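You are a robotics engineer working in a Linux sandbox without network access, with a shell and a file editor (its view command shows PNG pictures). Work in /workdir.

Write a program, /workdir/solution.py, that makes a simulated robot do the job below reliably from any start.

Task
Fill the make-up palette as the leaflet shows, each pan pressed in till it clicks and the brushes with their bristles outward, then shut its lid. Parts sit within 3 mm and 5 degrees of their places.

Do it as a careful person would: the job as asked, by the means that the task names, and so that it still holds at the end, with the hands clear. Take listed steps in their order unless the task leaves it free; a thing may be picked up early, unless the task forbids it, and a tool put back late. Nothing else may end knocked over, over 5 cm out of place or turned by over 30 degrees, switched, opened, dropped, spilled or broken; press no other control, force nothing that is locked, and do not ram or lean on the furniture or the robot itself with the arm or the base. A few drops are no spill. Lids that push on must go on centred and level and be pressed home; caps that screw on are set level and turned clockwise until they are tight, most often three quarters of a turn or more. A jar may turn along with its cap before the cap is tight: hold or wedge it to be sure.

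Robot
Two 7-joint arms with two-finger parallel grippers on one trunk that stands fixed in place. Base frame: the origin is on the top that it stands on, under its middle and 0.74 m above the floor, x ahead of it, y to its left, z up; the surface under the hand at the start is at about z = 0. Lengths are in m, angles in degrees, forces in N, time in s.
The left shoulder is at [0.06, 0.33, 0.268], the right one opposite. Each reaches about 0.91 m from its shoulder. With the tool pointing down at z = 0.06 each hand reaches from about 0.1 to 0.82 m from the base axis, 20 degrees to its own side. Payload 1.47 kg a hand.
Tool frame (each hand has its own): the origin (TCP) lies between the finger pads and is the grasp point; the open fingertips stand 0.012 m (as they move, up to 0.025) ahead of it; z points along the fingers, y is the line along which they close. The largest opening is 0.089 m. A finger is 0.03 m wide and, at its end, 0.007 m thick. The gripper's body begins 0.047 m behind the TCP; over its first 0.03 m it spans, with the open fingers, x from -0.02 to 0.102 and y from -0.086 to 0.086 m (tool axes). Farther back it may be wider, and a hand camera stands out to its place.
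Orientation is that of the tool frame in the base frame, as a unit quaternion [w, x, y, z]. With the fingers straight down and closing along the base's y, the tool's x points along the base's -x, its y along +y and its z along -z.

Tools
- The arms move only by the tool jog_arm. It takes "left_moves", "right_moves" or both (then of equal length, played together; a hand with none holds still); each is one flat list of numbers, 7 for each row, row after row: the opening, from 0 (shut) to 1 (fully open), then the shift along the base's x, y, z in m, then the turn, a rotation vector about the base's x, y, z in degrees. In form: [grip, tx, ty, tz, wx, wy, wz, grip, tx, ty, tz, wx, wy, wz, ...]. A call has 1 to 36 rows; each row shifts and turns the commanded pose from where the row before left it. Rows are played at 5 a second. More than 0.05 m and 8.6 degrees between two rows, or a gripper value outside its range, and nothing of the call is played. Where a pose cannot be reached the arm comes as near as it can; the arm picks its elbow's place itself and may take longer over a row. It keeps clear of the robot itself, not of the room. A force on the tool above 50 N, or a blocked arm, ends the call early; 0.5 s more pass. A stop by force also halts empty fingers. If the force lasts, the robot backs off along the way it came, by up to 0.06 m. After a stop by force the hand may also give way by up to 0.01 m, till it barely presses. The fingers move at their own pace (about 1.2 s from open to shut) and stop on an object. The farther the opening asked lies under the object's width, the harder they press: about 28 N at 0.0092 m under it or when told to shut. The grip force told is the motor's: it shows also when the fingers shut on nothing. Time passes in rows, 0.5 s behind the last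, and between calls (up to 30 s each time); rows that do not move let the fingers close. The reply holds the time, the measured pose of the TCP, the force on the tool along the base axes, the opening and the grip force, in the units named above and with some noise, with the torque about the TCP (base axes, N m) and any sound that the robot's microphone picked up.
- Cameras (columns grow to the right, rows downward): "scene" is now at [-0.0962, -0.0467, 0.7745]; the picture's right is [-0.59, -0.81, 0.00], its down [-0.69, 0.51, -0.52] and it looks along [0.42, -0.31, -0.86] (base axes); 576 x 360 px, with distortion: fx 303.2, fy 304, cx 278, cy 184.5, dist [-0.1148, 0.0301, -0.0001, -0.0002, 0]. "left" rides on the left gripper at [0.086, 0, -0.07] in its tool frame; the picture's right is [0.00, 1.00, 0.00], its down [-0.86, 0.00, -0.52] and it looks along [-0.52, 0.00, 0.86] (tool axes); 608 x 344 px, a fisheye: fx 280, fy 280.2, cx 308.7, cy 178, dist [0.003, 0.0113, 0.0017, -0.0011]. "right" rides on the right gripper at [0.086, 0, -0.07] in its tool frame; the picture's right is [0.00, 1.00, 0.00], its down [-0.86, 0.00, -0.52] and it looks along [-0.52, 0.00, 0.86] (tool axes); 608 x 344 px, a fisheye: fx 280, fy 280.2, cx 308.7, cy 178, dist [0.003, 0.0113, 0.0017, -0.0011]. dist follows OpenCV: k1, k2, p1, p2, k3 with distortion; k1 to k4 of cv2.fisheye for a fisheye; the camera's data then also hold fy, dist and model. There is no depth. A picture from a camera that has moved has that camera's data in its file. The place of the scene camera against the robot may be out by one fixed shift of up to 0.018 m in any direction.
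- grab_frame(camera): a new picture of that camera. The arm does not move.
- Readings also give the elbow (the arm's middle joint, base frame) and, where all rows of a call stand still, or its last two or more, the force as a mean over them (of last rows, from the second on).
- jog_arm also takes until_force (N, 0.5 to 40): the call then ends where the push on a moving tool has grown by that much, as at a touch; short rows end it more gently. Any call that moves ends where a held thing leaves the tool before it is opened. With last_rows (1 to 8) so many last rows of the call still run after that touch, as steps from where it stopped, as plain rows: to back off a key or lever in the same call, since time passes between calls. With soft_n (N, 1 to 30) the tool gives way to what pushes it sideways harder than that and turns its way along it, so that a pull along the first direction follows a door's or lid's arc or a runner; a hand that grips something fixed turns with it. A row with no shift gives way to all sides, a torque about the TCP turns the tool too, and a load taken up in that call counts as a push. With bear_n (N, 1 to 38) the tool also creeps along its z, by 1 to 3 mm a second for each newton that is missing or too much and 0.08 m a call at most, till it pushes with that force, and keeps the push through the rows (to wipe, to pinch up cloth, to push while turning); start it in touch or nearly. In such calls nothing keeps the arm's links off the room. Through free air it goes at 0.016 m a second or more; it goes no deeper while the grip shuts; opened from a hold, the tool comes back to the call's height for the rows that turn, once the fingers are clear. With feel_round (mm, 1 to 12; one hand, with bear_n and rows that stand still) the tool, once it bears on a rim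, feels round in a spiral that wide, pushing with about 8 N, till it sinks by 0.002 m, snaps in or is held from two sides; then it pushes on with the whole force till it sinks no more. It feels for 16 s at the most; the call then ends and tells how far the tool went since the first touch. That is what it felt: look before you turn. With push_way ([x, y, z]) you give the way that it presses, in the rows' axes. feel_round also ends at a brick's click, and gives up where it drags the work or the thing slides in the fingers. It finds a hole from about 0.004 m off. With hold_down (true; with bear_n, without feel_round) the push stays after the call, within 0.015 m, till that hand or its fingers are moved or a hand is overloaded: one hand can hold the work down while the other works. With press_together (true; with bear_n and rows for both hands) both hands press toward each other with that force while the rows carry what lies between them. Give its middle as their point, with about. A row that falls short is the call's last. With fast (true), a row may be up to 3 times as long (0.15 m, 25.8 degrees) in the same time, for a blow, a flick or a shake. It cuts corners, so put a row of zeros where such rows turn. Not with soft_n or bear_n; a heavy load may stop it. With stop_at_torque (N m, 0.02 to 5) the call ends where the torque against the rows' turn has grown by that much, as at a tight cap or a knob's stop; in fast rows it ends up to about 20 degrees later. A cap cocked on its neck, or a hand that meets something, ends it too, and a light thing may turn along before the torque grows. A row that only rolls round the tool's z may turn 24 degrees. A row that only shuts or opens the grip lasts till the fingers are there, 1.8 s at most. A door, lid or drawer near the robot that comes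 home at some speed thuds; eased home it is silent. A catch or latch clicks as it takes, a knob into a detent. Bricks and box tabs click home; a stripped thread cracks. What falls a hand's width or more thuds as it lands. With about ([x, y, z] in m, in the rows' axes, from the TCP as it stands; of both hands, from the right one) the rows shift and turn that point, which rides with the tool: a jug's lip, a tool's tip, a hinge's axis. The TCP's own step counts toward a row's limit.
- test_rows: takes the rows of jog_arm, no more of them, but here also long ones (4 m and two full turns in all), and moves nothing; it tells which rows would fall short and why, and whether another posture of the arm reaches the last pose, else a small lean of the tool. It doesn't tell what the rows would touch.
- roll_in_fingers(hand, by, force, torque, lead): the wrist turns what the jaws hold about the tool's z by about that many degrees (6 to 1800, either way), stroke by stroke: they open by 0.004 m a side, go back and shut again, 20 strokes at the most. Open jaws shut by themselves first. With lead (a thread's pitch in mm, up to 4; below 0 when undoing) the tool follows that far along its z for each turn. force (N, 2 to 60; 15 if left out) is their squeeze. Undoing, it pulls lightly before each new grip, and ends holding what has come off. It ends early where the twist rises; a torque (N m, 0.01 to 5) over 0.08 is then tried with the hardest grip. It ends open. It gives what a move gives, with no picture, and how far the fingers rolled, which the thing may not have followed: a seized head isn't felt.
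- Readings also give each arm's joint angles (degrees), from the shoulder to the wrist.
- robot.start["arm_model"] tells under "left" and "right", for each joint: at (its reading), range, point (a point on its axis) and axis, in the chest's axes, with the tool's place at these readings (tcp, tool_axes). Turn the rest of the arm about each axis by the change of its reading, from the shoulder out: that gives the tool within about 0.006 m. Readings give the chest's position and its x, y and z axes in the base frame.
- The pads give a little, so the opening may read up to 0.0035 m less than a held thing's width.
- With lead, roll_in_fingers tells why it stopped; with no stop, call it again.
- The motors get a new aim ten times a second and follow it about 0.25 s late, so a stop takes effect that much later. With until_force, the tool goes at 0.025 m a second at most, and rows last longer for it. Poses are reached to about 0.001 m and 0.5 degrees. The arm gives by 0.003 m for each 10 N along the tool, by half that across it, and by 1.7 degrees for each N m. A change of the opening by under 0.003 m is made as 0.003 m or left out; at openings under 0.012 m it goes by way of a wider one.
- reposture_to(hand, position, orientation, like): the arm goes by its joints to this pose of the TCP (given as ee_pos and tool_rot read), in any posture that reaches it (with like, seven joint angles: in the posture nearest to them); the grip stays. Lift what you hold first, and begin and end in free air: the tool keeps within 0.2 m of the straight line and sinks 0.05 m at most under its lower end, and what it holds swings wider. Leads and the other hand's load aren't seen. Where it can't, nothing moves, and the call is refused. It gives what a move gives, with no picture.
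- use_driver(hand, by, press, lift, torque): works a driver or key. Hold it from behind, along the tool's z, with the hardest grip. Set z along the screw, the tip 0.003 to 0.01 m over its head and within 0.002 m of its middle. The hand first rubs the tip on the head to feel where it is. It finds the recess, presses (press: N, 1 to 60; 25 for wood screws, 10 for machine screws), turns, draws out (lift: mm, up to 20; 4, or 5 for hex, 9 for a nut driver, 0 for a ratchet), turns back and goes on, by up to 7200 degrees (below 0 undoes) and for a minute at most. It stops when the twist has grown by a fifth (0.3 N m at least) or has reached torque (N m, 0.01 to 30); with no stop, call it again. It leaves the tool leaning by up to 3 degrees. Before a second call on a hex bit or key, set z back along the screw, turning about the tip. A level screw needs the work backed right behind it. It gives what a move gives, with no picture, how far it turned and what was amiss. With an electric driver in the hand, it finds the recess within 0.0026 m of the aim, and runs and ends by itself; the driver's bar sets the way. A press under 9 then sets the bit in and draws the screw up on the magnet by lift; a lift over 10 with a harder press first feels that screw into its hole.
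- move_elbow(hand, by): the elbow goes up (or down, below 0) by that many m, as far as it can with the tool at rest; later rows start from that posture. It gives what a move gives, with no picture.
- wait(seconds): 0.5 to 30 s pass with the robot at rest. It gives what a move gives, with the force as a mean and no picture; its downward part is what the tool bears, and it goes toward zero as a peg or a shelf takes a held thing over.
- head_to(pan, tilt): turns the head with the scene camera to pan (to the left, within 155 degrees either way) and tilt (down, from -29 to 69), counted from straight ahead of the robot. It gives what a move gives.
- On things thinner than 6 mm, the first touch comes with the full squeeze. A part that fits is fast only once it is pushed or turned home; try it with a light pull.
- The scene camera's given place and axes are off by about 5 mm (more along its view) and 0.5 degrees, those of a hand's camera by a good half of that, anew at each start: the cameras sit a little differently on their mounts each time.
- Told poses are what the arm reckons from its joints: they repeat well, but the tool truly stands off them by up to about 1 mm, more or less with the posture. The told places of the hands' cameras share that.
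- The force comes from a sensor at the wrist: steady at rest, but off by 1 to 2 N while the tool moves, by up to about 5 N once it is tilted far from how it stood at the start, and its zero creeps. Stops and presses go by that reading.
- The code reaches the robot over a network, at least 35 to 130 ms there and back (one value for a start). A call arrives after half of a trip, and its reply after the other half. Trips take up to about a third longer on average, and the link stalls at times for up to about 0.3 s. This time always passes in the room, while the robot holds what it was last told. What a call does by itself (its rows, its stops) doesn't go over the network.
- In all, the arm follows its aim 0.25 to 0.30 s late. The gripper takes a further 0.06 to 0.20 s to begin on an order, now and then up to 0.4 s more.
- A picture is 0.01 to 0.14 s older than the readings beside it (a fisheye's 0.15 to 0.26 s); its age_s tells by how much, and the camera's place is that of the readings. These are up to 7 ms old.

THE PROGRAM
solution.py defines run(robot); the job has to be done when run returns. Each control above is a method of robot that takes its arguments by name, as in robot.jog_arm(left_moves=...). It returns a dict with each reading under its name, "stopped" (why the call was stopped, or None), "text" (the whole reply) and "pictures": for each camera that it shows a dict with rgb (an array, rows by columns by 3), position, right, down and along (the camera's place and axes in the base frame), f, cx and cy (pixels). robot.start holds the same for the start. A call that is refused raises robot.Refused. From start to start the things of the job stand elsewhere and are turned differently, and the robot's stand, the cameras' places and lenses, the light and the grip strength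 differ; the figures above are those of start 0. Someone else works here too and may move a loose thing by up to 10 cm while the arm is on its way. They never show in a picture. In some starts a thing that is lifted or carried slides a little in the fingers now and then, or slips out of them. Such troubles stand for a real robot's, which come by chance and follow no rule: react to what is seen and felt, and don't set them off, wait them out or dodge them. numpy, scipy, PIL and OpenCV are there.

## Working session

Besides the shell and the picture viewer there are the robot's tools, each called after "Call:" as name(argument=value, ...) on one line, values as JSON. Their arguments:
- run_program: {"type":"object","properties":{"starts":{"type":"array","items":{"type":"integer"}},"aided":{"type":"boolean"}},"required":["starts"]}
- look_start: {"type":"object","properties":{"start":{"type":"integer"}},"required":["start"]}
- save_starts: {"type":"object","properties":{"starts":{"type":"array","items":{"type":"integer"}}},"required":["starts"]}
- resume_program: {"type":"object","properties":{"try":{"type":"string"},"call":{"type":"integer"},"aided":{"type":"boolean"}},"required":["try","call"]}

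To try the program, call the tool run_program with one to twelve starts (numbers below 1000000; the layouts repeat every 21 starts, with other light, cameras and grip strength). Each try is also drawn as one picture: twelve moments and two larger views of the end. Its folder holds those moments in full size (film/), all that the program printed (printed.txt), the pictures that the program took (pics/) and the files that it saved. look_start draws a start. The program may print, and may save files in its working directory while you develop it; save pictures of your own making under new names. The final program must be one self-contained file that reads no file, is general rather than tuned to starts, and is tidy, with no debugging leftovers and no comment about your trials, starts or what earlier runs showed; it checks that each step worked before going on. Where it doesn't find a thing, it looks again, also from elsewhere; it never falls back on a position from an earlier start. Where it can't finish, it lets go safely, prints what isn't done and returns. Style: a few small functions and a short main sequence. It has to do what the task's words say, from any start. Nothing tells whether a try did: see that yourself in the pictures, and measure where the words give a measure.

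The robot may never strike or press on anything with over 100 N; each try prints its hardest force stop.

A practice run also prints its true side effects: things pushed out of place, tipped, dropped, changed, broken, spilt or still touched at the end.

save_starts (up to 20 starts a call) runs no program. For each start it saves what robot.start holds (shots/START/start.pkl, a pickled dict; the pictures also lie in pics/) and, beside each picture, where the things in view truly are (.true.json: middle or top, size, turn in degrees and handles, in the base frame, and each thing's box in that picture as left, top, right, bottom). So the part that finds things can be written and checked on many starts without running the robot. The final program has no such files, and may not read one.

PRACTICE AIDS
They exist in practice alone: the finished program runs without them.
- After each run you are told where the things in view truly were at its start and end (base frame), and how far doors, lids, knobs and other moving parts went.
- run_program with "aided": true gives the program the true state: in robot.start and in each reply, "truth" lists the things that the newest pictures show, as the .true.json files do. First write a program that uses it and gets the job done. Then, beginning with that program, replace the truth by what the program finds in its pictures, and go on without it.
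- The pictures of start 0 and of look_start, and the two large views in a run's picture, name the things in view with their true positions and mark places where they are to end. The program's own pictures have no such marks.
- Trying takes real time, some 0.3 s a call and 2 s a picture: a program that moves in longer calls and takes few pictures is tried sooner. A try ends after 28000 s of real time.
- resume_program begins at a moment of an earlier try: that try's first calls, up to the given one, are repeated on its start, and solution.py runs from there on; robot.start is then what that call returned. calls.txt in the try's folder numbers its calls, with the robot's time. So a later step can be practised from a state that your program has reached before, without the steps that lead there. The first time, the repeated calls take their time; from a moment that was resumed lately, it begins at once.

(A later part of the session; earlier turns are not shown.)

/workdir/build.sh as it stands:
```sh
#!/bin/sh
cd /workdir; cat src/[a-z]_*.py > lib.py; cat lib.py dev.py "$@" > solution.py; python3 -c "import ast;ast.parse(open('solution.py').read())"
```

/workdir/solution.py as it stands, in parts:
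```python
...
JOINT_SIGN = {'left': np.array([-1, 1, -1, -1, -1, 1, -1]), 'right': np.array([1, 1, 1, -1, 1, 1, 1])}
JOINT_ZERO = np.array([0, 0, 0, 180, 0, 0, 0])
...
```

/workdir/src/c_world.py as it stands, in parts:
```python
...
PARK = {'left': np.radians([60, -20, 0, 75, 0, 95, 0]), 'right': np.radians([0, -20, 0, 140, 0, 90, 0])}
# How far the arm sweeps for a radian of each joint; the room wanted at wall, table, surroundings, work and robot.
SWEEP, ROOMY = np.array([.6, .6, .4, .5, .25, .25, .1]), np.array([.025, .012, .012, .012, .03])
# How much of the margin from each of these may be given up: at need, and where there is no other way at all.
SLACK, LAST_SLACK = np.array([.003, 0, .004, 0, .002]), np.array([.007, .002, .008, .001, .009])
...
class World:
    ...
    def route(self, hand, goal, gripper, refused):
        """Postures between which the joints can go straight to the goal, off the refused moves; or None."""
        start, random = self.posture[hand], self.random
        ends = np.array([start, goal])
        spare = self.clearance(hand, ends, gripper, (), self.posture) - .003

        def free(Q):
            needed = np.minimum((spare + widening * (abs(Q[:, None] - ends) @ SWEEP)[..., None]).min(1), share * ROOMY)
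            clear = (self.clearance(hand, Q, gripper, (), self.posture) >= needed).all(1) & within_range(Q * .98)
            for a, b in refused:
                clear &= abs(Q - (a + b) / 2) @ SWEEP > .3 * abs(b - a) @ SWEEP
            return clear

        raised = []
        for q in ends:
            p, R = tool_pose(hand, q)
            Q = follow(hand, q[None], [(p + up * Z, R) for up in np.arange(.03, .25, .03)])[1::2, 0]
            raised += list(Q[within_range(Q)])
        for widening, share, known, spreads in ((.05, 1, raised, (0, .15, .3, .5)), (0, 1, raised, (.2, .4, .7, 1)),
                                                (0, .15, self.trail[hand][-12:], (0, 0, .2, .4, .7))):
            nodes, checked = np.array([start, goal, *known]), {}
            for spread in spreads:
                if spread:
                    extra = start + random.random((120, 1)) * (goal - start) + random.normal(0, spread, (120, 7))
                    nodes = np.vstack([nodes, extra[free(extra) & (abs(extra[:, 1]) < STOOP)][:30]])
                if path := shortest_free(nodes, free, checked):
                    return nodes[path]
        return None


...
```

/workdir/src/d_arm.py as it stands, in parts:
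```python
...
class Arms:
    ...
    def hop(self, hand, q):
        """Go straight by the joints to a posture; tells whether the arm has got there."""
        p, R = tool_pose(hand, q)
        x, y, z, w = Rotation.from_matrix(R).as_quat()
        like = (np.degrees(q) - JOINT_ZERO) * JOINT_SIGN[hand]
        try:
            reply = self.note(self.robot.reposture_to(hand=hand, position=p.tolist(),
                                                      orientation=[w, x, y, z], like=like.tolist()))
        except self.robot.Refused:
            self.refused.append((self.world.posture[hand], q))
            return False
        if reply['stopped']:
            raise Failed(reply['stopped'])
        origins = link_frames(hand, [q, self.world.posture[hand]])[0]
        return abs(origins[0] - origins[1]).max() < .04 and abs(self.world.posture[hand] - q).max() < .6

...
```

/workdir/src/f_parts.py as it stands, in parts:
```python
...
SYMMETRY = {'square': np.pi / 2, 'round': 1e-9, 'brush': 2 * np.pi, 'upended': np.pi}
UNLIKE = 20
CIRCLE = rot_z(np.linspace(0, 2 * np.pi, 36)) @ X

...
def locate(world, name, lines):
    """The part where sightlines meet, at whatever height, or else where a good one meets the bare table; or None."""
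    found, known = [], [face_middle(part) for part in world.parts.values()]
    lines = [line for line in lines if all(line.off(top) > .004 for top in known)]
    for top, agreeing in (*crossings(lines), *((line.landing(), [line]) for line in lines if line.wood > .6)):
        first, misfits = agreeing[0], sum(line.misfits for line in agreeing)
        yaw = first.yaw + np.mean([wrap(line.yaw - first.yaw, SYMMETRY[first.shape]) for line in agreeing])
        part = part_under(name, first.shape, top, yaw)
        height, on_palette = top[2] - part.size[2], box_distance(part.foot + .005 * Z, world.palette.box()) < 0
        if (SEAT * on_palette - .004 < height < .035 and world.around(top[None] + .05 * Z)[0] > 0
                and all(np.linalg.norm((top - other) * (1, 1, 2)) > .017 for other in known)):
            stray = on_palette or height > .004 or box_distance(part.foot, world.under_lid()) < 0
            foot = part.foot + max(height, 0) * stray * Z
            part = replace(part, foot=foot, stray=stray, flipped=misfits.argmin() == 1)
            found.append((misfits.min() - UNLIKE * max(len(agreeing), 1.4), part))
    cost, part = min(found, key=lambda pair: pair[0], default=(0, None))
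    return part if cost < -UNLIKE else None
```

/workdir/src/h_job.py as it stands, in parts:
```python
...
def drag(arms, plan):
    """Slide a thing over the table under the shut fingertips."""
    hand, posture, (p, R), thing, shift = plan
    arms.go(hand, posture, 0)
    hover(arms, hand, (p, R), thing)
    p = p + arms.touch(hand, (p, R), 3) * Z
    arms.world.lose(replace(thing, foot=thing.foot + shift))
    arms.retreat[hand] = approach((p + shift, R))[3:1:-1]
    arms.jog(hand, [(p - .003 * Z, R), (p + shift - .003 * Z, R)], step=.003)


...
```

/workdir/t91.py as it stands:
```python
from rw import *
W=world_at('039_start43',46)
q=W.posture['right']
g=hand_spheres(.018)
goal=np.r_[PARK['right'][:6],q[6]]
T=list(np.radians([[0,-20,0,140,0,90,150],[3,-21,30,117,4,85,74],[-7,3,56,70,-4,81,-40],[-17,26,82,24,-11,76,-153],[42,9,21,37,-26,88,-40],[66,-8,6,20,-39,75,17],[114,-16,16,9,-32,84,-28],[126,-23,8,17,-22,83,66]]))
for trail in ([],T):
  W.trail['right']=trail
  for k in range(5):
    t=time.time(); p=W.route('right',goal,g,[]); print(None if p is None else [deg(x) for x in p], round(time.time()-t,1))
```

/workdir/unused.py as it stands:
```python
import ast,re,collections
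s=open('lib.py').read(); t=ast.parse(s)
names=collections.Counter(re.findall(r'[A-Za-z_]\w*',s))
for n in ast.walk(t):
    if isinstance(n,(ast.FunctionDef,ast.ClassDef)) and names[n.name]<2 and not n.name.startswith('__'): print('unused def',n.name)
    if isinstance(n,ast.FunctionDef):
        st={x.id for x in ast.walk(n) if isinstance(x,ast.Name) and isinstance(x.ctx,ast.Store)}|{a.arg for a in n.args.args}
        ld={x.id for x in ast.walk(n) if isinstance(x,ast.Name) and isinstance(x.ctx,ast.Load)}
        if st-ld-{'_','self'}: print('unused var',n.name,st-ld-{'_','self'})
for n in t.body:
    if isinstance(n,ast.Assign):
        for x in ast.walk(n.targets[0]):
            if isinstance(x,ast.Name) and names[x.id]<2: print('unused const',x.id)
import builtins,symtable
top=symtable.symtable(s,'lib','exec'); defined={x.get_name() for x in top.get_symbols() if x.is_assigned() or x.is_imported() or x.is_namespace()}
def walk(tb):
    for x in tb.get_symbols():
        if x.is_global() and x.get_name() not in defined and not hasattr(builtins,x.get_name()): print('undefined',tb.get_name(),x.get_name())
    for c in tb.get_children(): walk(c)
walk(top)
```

```bash
cd /workdir; python3 - <<'E'
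s=open('src/c_world.py').read()
s=s.replace("""        for widening, share, known, spreads in ((.05, 1, raised, (0, .15, .3, .5)), (0, 1, raised, (.2, .4, .7, 1)),
                                                (0, .15, self.trail[hand][-12:], (0, 0, .2, .4, .7))):
""","""        for widening, room, known, spreads in ((.05, ROOMY, raised, (0, .15, .3, .5)),
                                               (0, ROOMY, raised, (.2, .4, .7, 1)),
                                               (0, TIGHT, self.trail[hand][-12:], (0, .2, .4))):
""").replace("share * ROOMY)","room)")
s=s.replace("""# How far the arm sweeps for a radian of each joint; the room wanted at wall, table, surroundings, work and robot.
SWEEP, ROOMY = np.array([.6, .6, .4, .5, .25, .25, .1]), np.array([.025, .012, .012, .012, .03])
""","""# How far the arm sweeps for a radian of each joint.
SWEEP = np.array([.6, .6, .4, .5, .25, .25, .1])
# The room wanted on the way from wall, table, surroundings, work and robot, and the room that will do.
ROOMY, TIGHT = np.array([.025, .012, .012, .012, .03]), np.array([.012, .008, .008, .008, 0])
""")
open('src/c_world.py','w').write(s)
s=open('src/d_arm.py').read()
s=s.replace("""        like = (np.degrees(q) - JOINT_ZERO) * JOINT_SIGN[hand]
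        try:
""","""        start, like = self.world.posture[hand], (np.degrees(q) - JOINT_ZERO) * JOINT_SIGN[hand]
        try:
""").replace("""            self.refused.append((self.world.posture[hand], q))
            return False
""","""            self.refused.append((start, q))
            return False
        self.world.trail[hand].append(start)
""")
open('src/d_arm.py','w').write(s)
s=open('src/f_parts.py').read()
s=s.replace("flipped=misfits.argmin() == 1)","flipped=misfits[1] + FLIP_ODDS < misfits[0])")
s=s.replace("UNLIKE = 20\n","# A misfit that rules a part out, and how much better bare tin has to suit a pan for it to count as flipped.\nUNLIKE, FLIP_ODDS = 20, 1.5\n")
open('src/f_parts.py','w').write(s)
s=open('src/h_job.py').read()
s=s.replace("(p + shift - .003 * Z, R)], step=.003)","(p + shift - .003 * Z, R)], step=.003, until_force=20)")
open('src/h_job.py','w').write(s)
E
./build.sh; python3 t91.py | cut -c1-150 | tail -5; cp final_v1.py solution.py; grep -h "note drag" -A14 runs/03*/log.txt | grep "'step': 0.003" | cut -c1-170
```

```text
[[139, -30, -1, 24, -13, 82, 160], [114, -16, 16, 9, -32, 84, -28], [66, -8, 6, 20, -39, 75, 17], [0, -20, 0, 140, 0, 90, 160]] 3.4
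[[139, -30, -1, 24, -13, 82, 160], [114, -16, 16, 9, -32, 84, -28], [66, -8, 6, 20, -39, 75, 17], [0, -20, 0, 140, 0, 90, 160]] 1.2
[[139, -30, -1, 24, -13, 82, 160], [114, -16, 16, 9, -32, 84, -28], [66, -8, 6, 20, -39, 75, 17], [0, -20, 0, 140, 0, 90, 160]] 3.8
[[139, -30, -1, 24, -13, 82, 160], [114, -16, 16, 9, -32, 84, -28], [66, -8, 6, 20, -39, 75, 17], [0, -20, 0, 140, 0, 90, 160]] 3.6
[[139, -30, -1, 24, -13, 82, 160], [142, -16, 21, 110, -9, -19, 141], [12, -12, 2, 133, -1, 104, 169], [0, -20, 0, 140, 0, 90, 160]] 1.9
 913.4   jog right 2 None {'step': 0.003} p [0.216, -0.2981, 0.0377] off [-1.1 -1.   2.7] F [-3.2, -0.2, 11.9] w 0.0 
 522.0   jog right 2 None {'step': 0.003} p [0.2626, -0.4022, 0.037] off [ 0.1 -0.1  2.6] F [-1.2, 0.7, 9.4] w 0.0 
1217.0   jog right 2 None {'step': 0.003} p [0.1798, -0.425, 0.038] off [-2.   0.4  2.8] F [-3.9, 1.6, 11.8] w 0.0 
 691.0   jog right 2 None {'step': 0.003} p [0.1269, -0.4459, 0.0344] off [-0.5 -0.1 -0.2] F [-0.6, 0.4, 0.2] w 0.0 
 605.5   jog right 2 None {'step': 0.003} p [0.1273, -0.4465, 0.0346] off [-0.7  0.2 -0.2] F [0.5, 0.7, 0.8] w 0.0 
 931.3   jog left 2 None {'step': 0.003} p [0.2157, -0.2862, 0.0375] off [-1.2 -0.2  2.8] F [-1.0, 0.2, 5.4] w 0.0 
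 550.5   jog right 2 None {'step': 0.003} p [0.1655, -0.41, 0.037] off [-4.4  0.7  2.7] F [-5.7, -0.8, 13.4] w 0.0 
 614.2   jog right 2 None {'step': 0.003} p [0.1843, -0.4071, 0.0396] off [-15.6  -1.1   2.7] F [-0.1, -0.4, 0.5] w 0.0 {'stopped': 'stopped in row 15 (right hand): the f
 541.4   jog right 2 None {'step': 0.003} p [0.0477, -0.1839, 0.0373] off [-0.6 -4.1  2.6] F [-0.8, -5.4, 12.0] w 0.0 
1052.0   jog right 2 None {'step': 0.003} p [0.1795, -0.4263, 0.0385] off [-2.3  0.1  2.9] F [-2.4, 1.2, 10.2] w 0.0 
```

```bash
cd /workdir; ./build.sh; python3 unused.py; awk 'length>120' lib.py; cp -r src src_bak7
```

```text
(no output)
```

Call:
run_program(starts=[64,62,44,45,47,49], aided=true)

```text
start 64: the program ran to its end; ended at 980 s after 496 calls; force stops 0; side effects: none; picture: runs/040_start64/film.png
truly, at the start (base frame, m): make-up palette middle [0.278, -0.069, 0.007], turned -108.0 degrees; pink eye brush middle [0.233, 0.13, 0.005], turned 169.0 degrees; white eye brush middle [0.273, -0.375, 0.005], turned 6.0 degrees; champagne eye shadow pan middle [0.173, -0.247, 0.006], turned -168.0 degrees; gilt eye shadow pan middle [0.221, 0.218, 0.006], turned -13.0 degrees; copper eye shadow pan middle [0.442, -0.268, 0.006], turned -40.0 degrees; cocoa eye shadow pan middle [0.049, 0.195, 0.006], turned -109.0 degrees; plum eye shadow pan middle [0.3, 0.231, 0.006], turned -43.0 degrees; frost eye shadow pan middle [0.042, -0.244, 0.006], turned 26.0 degrees; slate eye shadow pan middle [0.402, 0.131, 0.006], turned 61.0 degrees; moss eye shadow pan middle [0.389, -0.241, 0.006], turned -4.0 degrees; lagoon eye shadow pan middle [0.319, -0.449, 0.006], turned 176.0 degrees; navy eye shadow pan middle [0.114, 0.171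, 0.006], turned 15.0 degrees; petal blush pan middle [0.278, -0.258, 0.006], turned 158.0 degrees; poppy blush pan middle [0.089, -0.035, 0.006], turned -8.0 degrees; make-up palette lid middle [0.402, -0.109, 0.052], turned to 140.0 degrees (shut 0.0, open 140.0)
truly, at the end (base frame, m): make-up palette middle [0.279, -0.067, 0.007], turned -108.0 degrees; pink eye brush middle [0.296, -0.013, 0.013], turned 72.0 degrees; white eye brush middle [0.261, -0.121, 0.013], turned -108.0 degrees; champagne eye shadow pan middle [0.348, 0.013, 0.014], turned 72.0 degrees; gilt eye shadow pan middle [0.337, -0.02, 0.014], turned 72.0 degrees; copper eye shadow pan middle [0.326, -0.054, 0.014], turned -108.0 degrees; cocoa eye shadow pan middle [0.315, -0.088, 0.014], turned 72.0 degrees; plum eye shadow pan middle [0.304, -0.122, 0.014], turned -18.0 degrees; frost eye shadow pan middle [0.272, 0.038, 0.014], turned 72.0 degrees; slate eye shadow pan middle [0.261, 0.005, 0.014], turned -18.0 degrees; moss eye shadow pan middle [0.25, -0.029, 0.014], turned 72.0 degrees; lagoon eye shadow pan middle [0.239, -0.063, 0.014], turned -108.0 degrees; navy eye shadow pan middle [0.228, -0.097, 0.014], turned -108.0 degrees; petal blush pan middle [0.289, -0.166, 0.014], turned 154.0 degrees; poppy blush pan middle [0.213, -0.141, 0.014], turned 126.0 degrees; grey tier bar middle [0.255, 0.65, 0.009], turned -90.0 degrees
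truly, parts that move: make-up palette lid turns from 0 (shut) to 140 (open) degrees: 140 at the start, -0 to 140 on the way, -0 at the end
2 mishaps; The palette is filled and shut.
real 1466 cpu 212 MB 296 clock 979.7 pics 73

start 62: the program ran to its end; ended at 1120 s after 546 calls; force stops 0; side effects: none; picture: runs/040_start62/film.png
truly, at the start (base frame, m): make-up palette middle [0.277, -0.132, 0.007], turned -81.0 degrees; pink eye brush middle [0.404, 0.106, 0.005], turned 143.0 degrees; white eye brush middle [0.204, -0.289, 0.005], turned 174.0 degrees; champagne eye shadow pan middle [0.11, -0.158, 0.006], turned 105.0 degrees; gilt eye shadow pan middle [0.02, 0.123, 0.006], turned 82.0 degrees; copper eye shadow pan middle [0.364, -0.453, 0.006], turned 8.0 degrees; cocoa eye shadow pan middle [0.196, 0.238, 0.006], turned -45.0 degrees; plum eye shadow pan middle [0.123, -0.045, 0.006], turned 116.0 degrees; frost eye shadow pan middle [0.171, -0.393, 0.006], turned -50.0 degrees; slate eye shadow pan middle [0.12, 0.175, 0.006], turned -176.0 degrees; moss eye shadow pan middle [0.103, -0.407, 0.006], turned -34.0 degrees; lagoon eye shadow pan middle [0.093, -0.235, 0.006], turned 123.0 degrees; navy eye shadow pan middle [0.083, 0.044, 0.006], turned 115.0 degrees; petal blush pan middle [0.304, -0.374, 0.006], turned -83.0 degrees; poppy blush pan middle [0.214, 0.103, 0.006], turned -89.0 degrees; header card middle [0.401, 0.375, 0.104], turned -90.0 degrees
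truly, at the end (base frame, m): make-up palette middle [0.281, -0.123, 0.007], turned -81.0 degrees; pink eye brush middle [0.271, -0.066, 0.013], turned 99.0 degrees; white eye brush middle [0.289, -0.179, 0.013], turned -81.0 degrees; champagne eye shadow pan middle [0.305, -0.02, 0.014], turned 99.0 degrees; gilt eye shadow pan middle [0.31, -0.055, 0.014], turned 9.0 degrees; copper eye shadow pan middle [0.316, -0.09, 0.014], turned 99.0 degrees; cocoa eye shadow pan middle [0.322, -0.125, 0.014], turned 99.0 degrees; plum eye shadow pan middle [0.327, -0.16, 0.014], turned -171.0 degrees; frost eye shadow pan middle [0.226, -0.033, 0.014], turned 99.0 degrees; slate eye shadow pan middle [0.231, -0.068, 0.014], turned -81.0 degrees; moss eye shadow pan middle [0.237, -0.103, 0.014], turned 9.0 degrees; lagoon eye shadow pan middle [0.243, -0.138, 0.014], turned -171.0 degrees; navy eye shadow pan middle [0.248, -0.173, 0.014], turned -171.0 degrees; petal blush pan middle [0.335, -0.207, 0.014], turned -45.0 degrees; poppy blush pan middle [0.255, -0.219, 0.014], turned -110.0 degrees; grey tier bar middle [0.255, 0.65, 0.009], turned -90.0 degrees
truly, parts that move: make-up palette lid turns from 0 (shut) to 140 (open) degrees: 140 at the start, -0 to 140 on the way, -0 at the end
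1 mishaps; The palette is filled and shut.
real 1753 cpu 333 MB 296 clock 1120.2 pics 78

start 44: the program ran to its end; ended at 1039 s after 524 calls; force stops 0; side effects: none; picture: runs/040_start44/film.png
truly, at the start (base frame, m): make-up palette middle [0.251, -0.084, 0.007], turned -88.0 degrees; pink eye brush middle [0.352, 0.127, 0.005], turned 170.0 degrees; white eye brush middle [0.283, -0.338, 0.005], turned 107.0 degrees; champagne eye shadow pan middle [0.451, -0.417, 0.006], turned -34.0 degrees; gilt eye shadow pan middle [0.014, 0.127, 0.006], turned 166.0 degrees; copper eye shadow pan middle [0.082, -0.202, 0.006], turned 39.0 degrees; cocoa eye shadow pan middle [0.126, 0.251, 0.006], turned -32.0 degrees; plum eye shadow pan middle [0.138, 0.096, 0.006], turned 62.0 degrees; frost eye shadow pan middle [0.402, -0.23, 0.006], turned -9.0 degrees; slate eye shadow pan middle [0.061, -0.111, 0.006], turned 0.0 degrees; moss eye shadow pan middle [0.293, -0.434, 0.006], turned 9.0 degrees; lagoon eye shadow pan middle [0.382, -0.398, 0.006], turned 95.0 degrees; navy eye shadow pan middle [0.508, 0.092, 0.006], turned 155.0 degrees; petal blush pan middle [0.186, -0.379, 0.006], turned 114.0 degrees; poppy blush pan middle [0.308, 0.222, 0.006], turned 25.0 degrees; leaflet middle [0.601, -0.184, 0.133], turned -94.0 degrees
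truly, at the end (base frame, m): make-up palette middle [0.259, -0.082, 0.007], turned -88.0 degrees; pink eye brush middle [0.256, -0.025, 0.013], turned 92.0 degrees; white eye brush middle [0.261, -0.139, 0.013], turned -88.0 degrees; champagne eye shadow pan middle [0.295, 0.017, 0.014], turned 92.0 degrees; gilt eye shadow pan middle [0.297, -0.018, 0.014], turned 92.0 degrees; copper eye shadow pan middle [0.298, -0.054, 0.014], turned 92.0 degrees; cocoa eye shadow pan middle [0.3, -0.089, 0.014], turned -88.0 degrees; plum eye shadow pan middle [0.301, -0.125, 0.014], turned 2.0 degrees; frost eye shadow pan middle [0.215, 0.014, 0.014], turned 2.0 degrees; slate eye shadow pan middle [0.217, -0.022, 0.014], turned 92.0 degrees; moss eye shadow pan middle [0.218, -0.057, 0.014], turned 2.0 degrees; lagoon eye shadow pan middle [0.22, -0.093, 0.014], turned 92.0 degrees; navy eye shadow pan middle [0.221, -0.128, 0.014], turned -178.0 degrees; petal blush pan middle [0.303, -0.172, 0.014], turned 57.0 degrees; poppy blush pan middle [0.223, -0.175, 0.014], turned 28.0 degrees; grey tier bar middle [0.255, 0.65, 0.009], turned -90.0 degrees
truly, parts that move: make-up palette lid turns from 0 (shut) to 140 (open) degrees: 140 at the start, -0 to 140 on the way, -0 at the end
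2 mishaps; The palette is filled and shut.
real 1485 cpu 189 MB 296 clock 1039.1 pics 80

start 45: the program ran to its end; ended at 733 s after 409 calls; force stops 0; side effects: none; picture: runs/040_start45/film.png
truly, at the start (base frame, m): make-up palette middle [0.254, -0.156, 0.007], turned -93.0 degrees; pink eye brush middle [0.001, 0.172, 0.005], turned 28.0 degrees; white eye brush middle [0.148, -0.199, 0.005], turned 78.0 degrees; champagne eye shadow pan middle [0.36, -0.331, 0.006], turned 103.0 degrees; gilt eye shadow pan middle [0.213, 0.117, 0.006], turned -1.0 degrees; copper eye shadow pan middle [0.403, -0.423, 0.006], turned 62.0 degrees; cocoa eye shadow pan middle [0.373, 0.048, 0.006], turned 155.0 degrees; plum eye shadow pan middle [0.268, 0.116, 0.006], turned 147.0 degrees; frost eye shadow pan middle [0.271, -0.394, 0.006], turned 98.0 degrees; slate eye shadow pan middle [0.157, 0.054, 0.006], turned 137.0 degrees; moss eye shadow pan middle [0.157, -0.395, 0.006], turned 164.0 degrees; lagoon eye shadow pan middle [0.198, -0.338, 0.006], turned -175.0 degrees; navy eye shadow pan middle [0.271, 0.006, 0.006], turned 37.0 degrees; petal blush pan middle [0.316, -0.504, 0.006], turned 165.0 degrees; poppy blush pan middle [0.1, -0.023, 0.006], turned -175.0 degrees; make-up palette lid middle [0.384, -0.163, 0.052], turned to 140.0 degrees (shut 0.0, open 140.0)
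truly, at the end (base frame, m): make-up palette middle [0.271, -0.15, 0.007], turned -92.0 degrees; pink eye brush middle [0.272, -0.094, 0.013], turned 88.0 degrees; white eye brush middle [0.269, -0.206, 0.013], turned -92.0 degrees; champagne eye shadow pan middle [0.314, -0.053, 0.014], turned 88.0 degrees; gilt eye shadow pan middle [0.313, -0.089, 0.014], turned -2.0 degrees; copper eye shadow pan middle [0.312, -0.124, 0.014], turned 178.0 degrees; cocoa eye shadow pan middle [0.311, -0.16, 0.014], turned 178.0 degrees; plum eye shadow pan middle [0.31, -0.195, 0.014], turned 88.0 degrees; frost eye shadow pan middle [0.234, -0.051, 0.014], turned -92.0 degrees; slate eye shadow pan middle [0.233, -0.086, 0.014], turned 88.0 degrees; moss eye shadow pan middle [0.232, -0.122, 0.014], turned -92.0 degrees; lagoon eye shadow pan middle [0.231, -0.157, 0.014], turned 88.0 degrees; navy eye shadow pan middle [0.23, -0.192, 0.014], turned -2.0 degrees; petal blush pan middle [0.308, -0.242, 0.014], turned -137.0 degrees; poppy blush pan middle [0.228, -0.239, 0.014], turned -102.0 degrees; violet tester lipstick middle [0.221, 0.806, 0.043], turned -90.0 degrees
truly, parts that move: make-up palette lid turns from 0 (shut) to 140 (open) degrees: 140 at the start, -0 to 140 on the way, -0 at the end
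0 mishaps; The palette is filled and shut.
real 1053 cpu 58 MB 296 clock 732.7 pics 68

start 47: the program ran to its end; ended at 1098 s after 612 calls; force stops 0; side effects: none; picture: runs/040_start47/film.png
truly, at the start (base frame, m): make-up palette middle [0.265, -0.439, 0.007], turned -105.0 degrees; pink eye brush middle [0.315, -0.081, 0.005], turned 24.0 degrees; white eye brush middle [0.086, -0.561, 0.005], turned -87.0 degrees; champagne eye shadow pan middle [0.259, -0.749, 0.006], turned -128.0 degrees; gilt eye shadow pan middle [0.298, -0.269, 0.006], turned 109.0 degrees; copper eye shadow pan middle [0.024, -0.633, 0.006], turned -53.0 degrees; cocoa eye shadow pan middle [0.483, -0.11, 0.006], turned -156.0 degrees; plum eye shadow pan middle [0.146, -0.26, 0.006], turned 85.0 degrees; frost eye shadow pan middle [0.398, -0.654, 0.006], turned 170.0 degrees; slate eye shadow pan middle [0.207, -0.212, 0.006], turned -158.0 degrees; moss eye shadow pan middle [-0.005, -0.515, 0.006], turned -12.0 degrees; lagoon eye shadow pan middle [0.34, -0.62, 0.006], turned -109.0 degrees; navy eye shadow pan middle [0.111, -0.078, 0.006], turned 89.0 degrees; petal blush pan middle [0.095, -0.687, 0.006], turned 109.0 degrees; poppy blush pan middle [0.327, -0.182, 0.006], turned 110.0 degrees; header card middle [0.401, 0.075, 0.104], turned -90.0 degrees
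truly, at the end (base frame, m): make-up palette middle [0.282, -0.419, 0.007], turned -109.0 degrees; pink eye brush middle [0.3, -0.365, 0.013], turned 71.0 degrees; white eye brush middle [0.263, -0.473, 0.013], turned -109.0 degrees; champagne eye shadow pan middle [0.352, -0.34, 0.014], turned 161.0 degrees; gilt eye shadow pan middle [0.341, -0.373, 0.014], turned 71.0 degrees; copper eye shadow pan middle [0.329, -0.407, 0.014], turned 71.0 degrees; cocoa eye shadow pan middle [0.317, -0.44, 0.014], turned 161.0 degrees; plum eye shadow pan middle [0.306, -0.474, 0.014], turned -19.0 degrees; frost eye shadow pan middle [0.277, -0.314, 0.014], turned -109.0 degrees; slate eye shadow pan middle [0.265, -0.347, 0.014], turned 71.0 degrees; moss eye shadow pan middle [0.253, -0.381, 0.014], turned 71.0 degrees; lagoon eye shadow pan middle [0.242, -0.414, 0.014], turned -19.0 degrees; navy eye shadow pan middle [0.23, -0.448, 0.014], turned -19.0 degrees; petal blush pan middle [0.29, -0.518, 0.014], turned -148.0 degrees; lipstick rack middle [0.299, 0.608, 0.008], turned -90.0 degrees; cocoa tester lipstick middle [0.377, 0.556, 0.043], turned -90.0 degrees
truly, parts that move: make-up palette lid turns from 0 (shut) to 140 (open) degrees: 140 at the start, -0 to 140 on the way, -0 at the end
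6 mishaps; The palette is filled and shut.
real 1530 cpu 77 MB 286 clock 1097.5 pics 102

start 49: the program ran to its end; ended at 796 s after 435 calls; force stops 0; side effects: none; picture: runs/040_start49/film.png
truly, at the start (base frame, m): make-up palette middle [0.271, -0.073, 0.007], turned -87.0 degrees; pink eye brush middle [0.384, 0.188, 0.005], turned -63.0 degrees; white eye brush middle [0.209, -0.323, 0.005], turned 112.0 degrees; champagne eye shadow pan middle [0.107, -0.109, 0.006], turned -20.0 degrees; gilt eye shadow pan middle [0.13, 0.031, 0.006], turned 131.0 degrees; copper eye shadow pan middle [0.488, -0.367, 0.006], turned 15.0 degrees; cocoa eye shadow pan middle [0.022, 0.086, 0.006], turned -27.0 degrees; plum eye shadow pan middle [0.378, 0.099, 0.006], turned 56.0 degrees; frost eye shadow pan middle [0.301, -0.267, 0.006], turned -161.0 degrees; slate eye shadow pan middle [0.157, 0.129, 0.006], turned 92.0 degrees; moss eye shadow pan middle [0.254, -0.407, 0.006], turned 145.0 degrees; lagoon eye shadow pan middle [0.365, -0.297, 0.006], turned -146.0 degrees; navy eye shadow pan middle [0.304, 0.155, 0.006], turned -28.0 degrees; petal blush pan middle [0.138, -0.175, 0.006], turned -172.0 degrees; poppy blush pan middle [0.054, 0.163, 0.006], turned -106.0 degrees; make-up palette lid middle [0.401, -0.065, 0.052], turned to 140.0 degrees (shut 0.0, open 140.0)
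truly, at the end (base frame, m): make-up palette middle [0.277, -0.075, 0.007], turned -86.0 degrees; pink eye brush middle [0.272, -0.019, 0.013], turned 94.0 degrees; white eye brush middle [0.28, -0.132, 0.013], turned -86.0 degrees; champagne eye shadow pan middle [0.31, 0.026, 0.014], turned 4.0 degrees; gilt eye shadow pan middle [0.313, -0.01, 0.014], turned 94.0 degrees; copper eye shadow pan middle [0.315, -0.045, 0.014], turned -86.0 degrees; cocoa eye shadow pan middle [0.317, -0.081, 0.014], turned 4.0 degrees; plum eye shadow pan middle [0.319, -0.116, 0.014], turned 3.0 degrees; frost eye shadow pan middle [0.231, 0.021, 0.014], turned -86.0 degrees; slate eye shadow pan middle [0.233, -0.015, 0.014], turned 4.0 degrees; moss eye shadow pan middle [0.235, -0.05, 0.014], turned -176.0 degrees; lagoon eye shadow pan middle [0.237, -0.086, 0.014], turned -86.0 degrees; navy eye shadow pan middle [0.24, -0.121, 0.014], turned -86.0 degrees; petal blush pan middle [0.322, -0.163, 0.014], turned -167.0 degrees; poppy blush pan middle [0.243, -0.168, 0.014], turned 17.0 degrees; grey tier bar middle [0.255, 0.65, 0.009], turned -90.0 degrees
truly, parts that move: make-up palette lid turns from 0 (shut) to 140 (open) degrees: 140 at the start, -0 to 140 on the way, -0 at the end
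0 mishaps; The palette is filled and shut.
real 1101 cpu 73 MB 296 clock 795.5 pics 68
```

```bash
cd /workdir; cp lib.py final_v2.py; cp lib.py solution.py; python3 sm.py 040_start47; for s in 64 62 44; do echo $s; python3 sm.py 040_start$s | grep '!\|note'; done
```

```text
110 champagne None note aside champagne right 55 4.2 [ 0.24 -0.64 0. ] s(1. 2.2) !champagne slipped out P(0.8 3.1 0.2 0.71) T0 note found champagne square err [-0.1 0.8 0. ] -0.2
174 champagne R0 180 0.7 P(1.3 3. 0.2 0.94) t4.9 p-0.3/1
207 gilt R0 180 0.9 t1.1 p-0.5/1
234 copper R0 180 0.8 !copper slipped out T0 note found copper square stray err [ 1.1 0.7 -0.1] 0.
277 copper None note aside copper right 0 0.5 [ 0.24 -0.64 0. ] T0 note found copper square err [0.1 0.9 0. ] 2.6
318 copper R0 180 0.7 t1.3 p-0.4/1
346 cocoa R0 180 1.1 !cocoa slipped out T0 note found cocoa square err [0.4 0.6 0. ] -2.6
396 cocoa R0 180 1.0 t1.4 p-0.6/1
426 plum None note aside plum left -30 2.5 [ 0.42 -0.24 0. ] s(0.5 3.2) !plum slipped out T0 note found plum square err [0. 1.4 0. ] 2.0
501 plum R0 180 0.9 t3.5 p-0.4/1
542 petal R0 180 0.5 t3.3 p-0.5/1
575 frost R30 180 2.0 t1.2 p-1.0/1
608 slate L0 180 1.6 s(-0.1 2.7) t3.6 p-0.8/1 P(-1.2 -6.4 0.4 0.39)
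655 moss R45 180 2.8 P(-1. -4.6 0.4 0.42) t5.4 p1.3/0 p1.4/0 !moss does not go home T11 note found moss square stray err [1.1 1.8 2. ] -1.8 p0.9/0 p1.2/0 !moss does not go home
755 moss None note aside moss left 15 1.1 [ 0.42 -0.24 0. ] T0 note found moss square err [0.8 0.4 0. ] -0.4
801 moss L15 180 1.3 t3.4 p-1.0/1 P(-3.2 -12.8 0.5 0.05) P(-1.6 -5.4 0.6 0.34) P(2.7 -2.1 0.7 0.81) lid is 140 [140.0]
857 lagoon R30 0 2.7 t3.4 p-0.8/1
894 navy R30 0 2.0 t3.8 p-0.8/1
930 poppy R15 30 1.2 t0.6 p-0.9/1
963 pink brush R0 0 1.4 t0.0 p-0.2/0 p-0.4/0
1005 white brush R0 180 1.6 t3.3 p-0.2/0 p-0.2/0 lid to 90 lid is 140 [140.0] lid is 91 [90.9] shut ok !The palette is filled and shut.
64
253 cocoa R15 0 2.0 X !right noway
380 frost None note drag frost left [0. 0.05 0. ] !right noway P(-0.5 2.8 -0.2 0.73) T0 note found frost square err [-0.5 1.9 0. ] 0.6
534 moss None note aside moss right 55 5.0 [ 0.28 -0.28 0. ]
627 lagoon None note aside lagoon left -30 3.0 [ 0.28 -0.28 0. ] s(0.3 2.7) s(0.4 2.7)
729 poppy None note aside poppy left -30 2.2 [ 0.28 -0.28 0. ] s(0.4 2.4)
865 white brush R-15 180 3.1 t-0.0 p-0.9/0 p-1.0/0 lid to 90 lid is 140 [140.0] lid is 93 [92.5] shut ok !The palette is filled and shut.
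62
218 copper None note aside copper right 55 4.1 [0.32 0.08 0. ] s(0.1 2.9) !fingers did not get hold of copper T0 note found copper square err [-0.3 0.7 0. ] -0.0
388 frost None note aside frost left 45 3.1 [ 0.34 -0.32 0. ] s(-1.6 3.1)
513 moss None note drag moss right [0.05 0. 0. ] T0 note found moss square err [-0.2 1.1 0. ] 1.3
573 moss None note drag moss right [0.05 0. 0. ] T0 note found moss square err [0.3 1.4 0. ] 0.0
662 moss None note drag moss right [0.05 0. 0. ] T0 note found moss square err [-0.3 1.4 0. ] 0.5
779 lagoon None note aside lagoon left -30 2.1 [ 0.34 -0.32 0. ] s(0.2 2.7) s(-0.1 3.1)
1006 white brush L-15 0 1.6 t0.4 p-0.8/0 p-0.7/0 lid to 90 lid is 140 [140.0] lid is 91 [91.0] shut ok !The palette is filled and shut.
44
124 champagne R-15 180 3.5 t5.1 P(-0.2 2.6 -0.5 0.75) t4.3 !champagne does not meet its well lid is 140 [140.0]
341 cocoa None note aside cocoa right 55 3.5 [0.22 0.16 0. ] !way of right arm is not clear
401 cocoa None note drag cocoa left [ 0.02 -0.04 0. ] T0 note found cocoa square err [0.3 1.2 0. ] -1.1
494 cocoa None note aside cocoa left 55 3.6 [0.22 0.16 0. ]
919 white brush L0 0 1.3 s(-0.9 2.3) t4.1 p-0.7/0 p-1.0/0 lid to 90 lid is 140 [140.0] lid is 91 [91.2] shut ok !The palette is filled and shut.
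```

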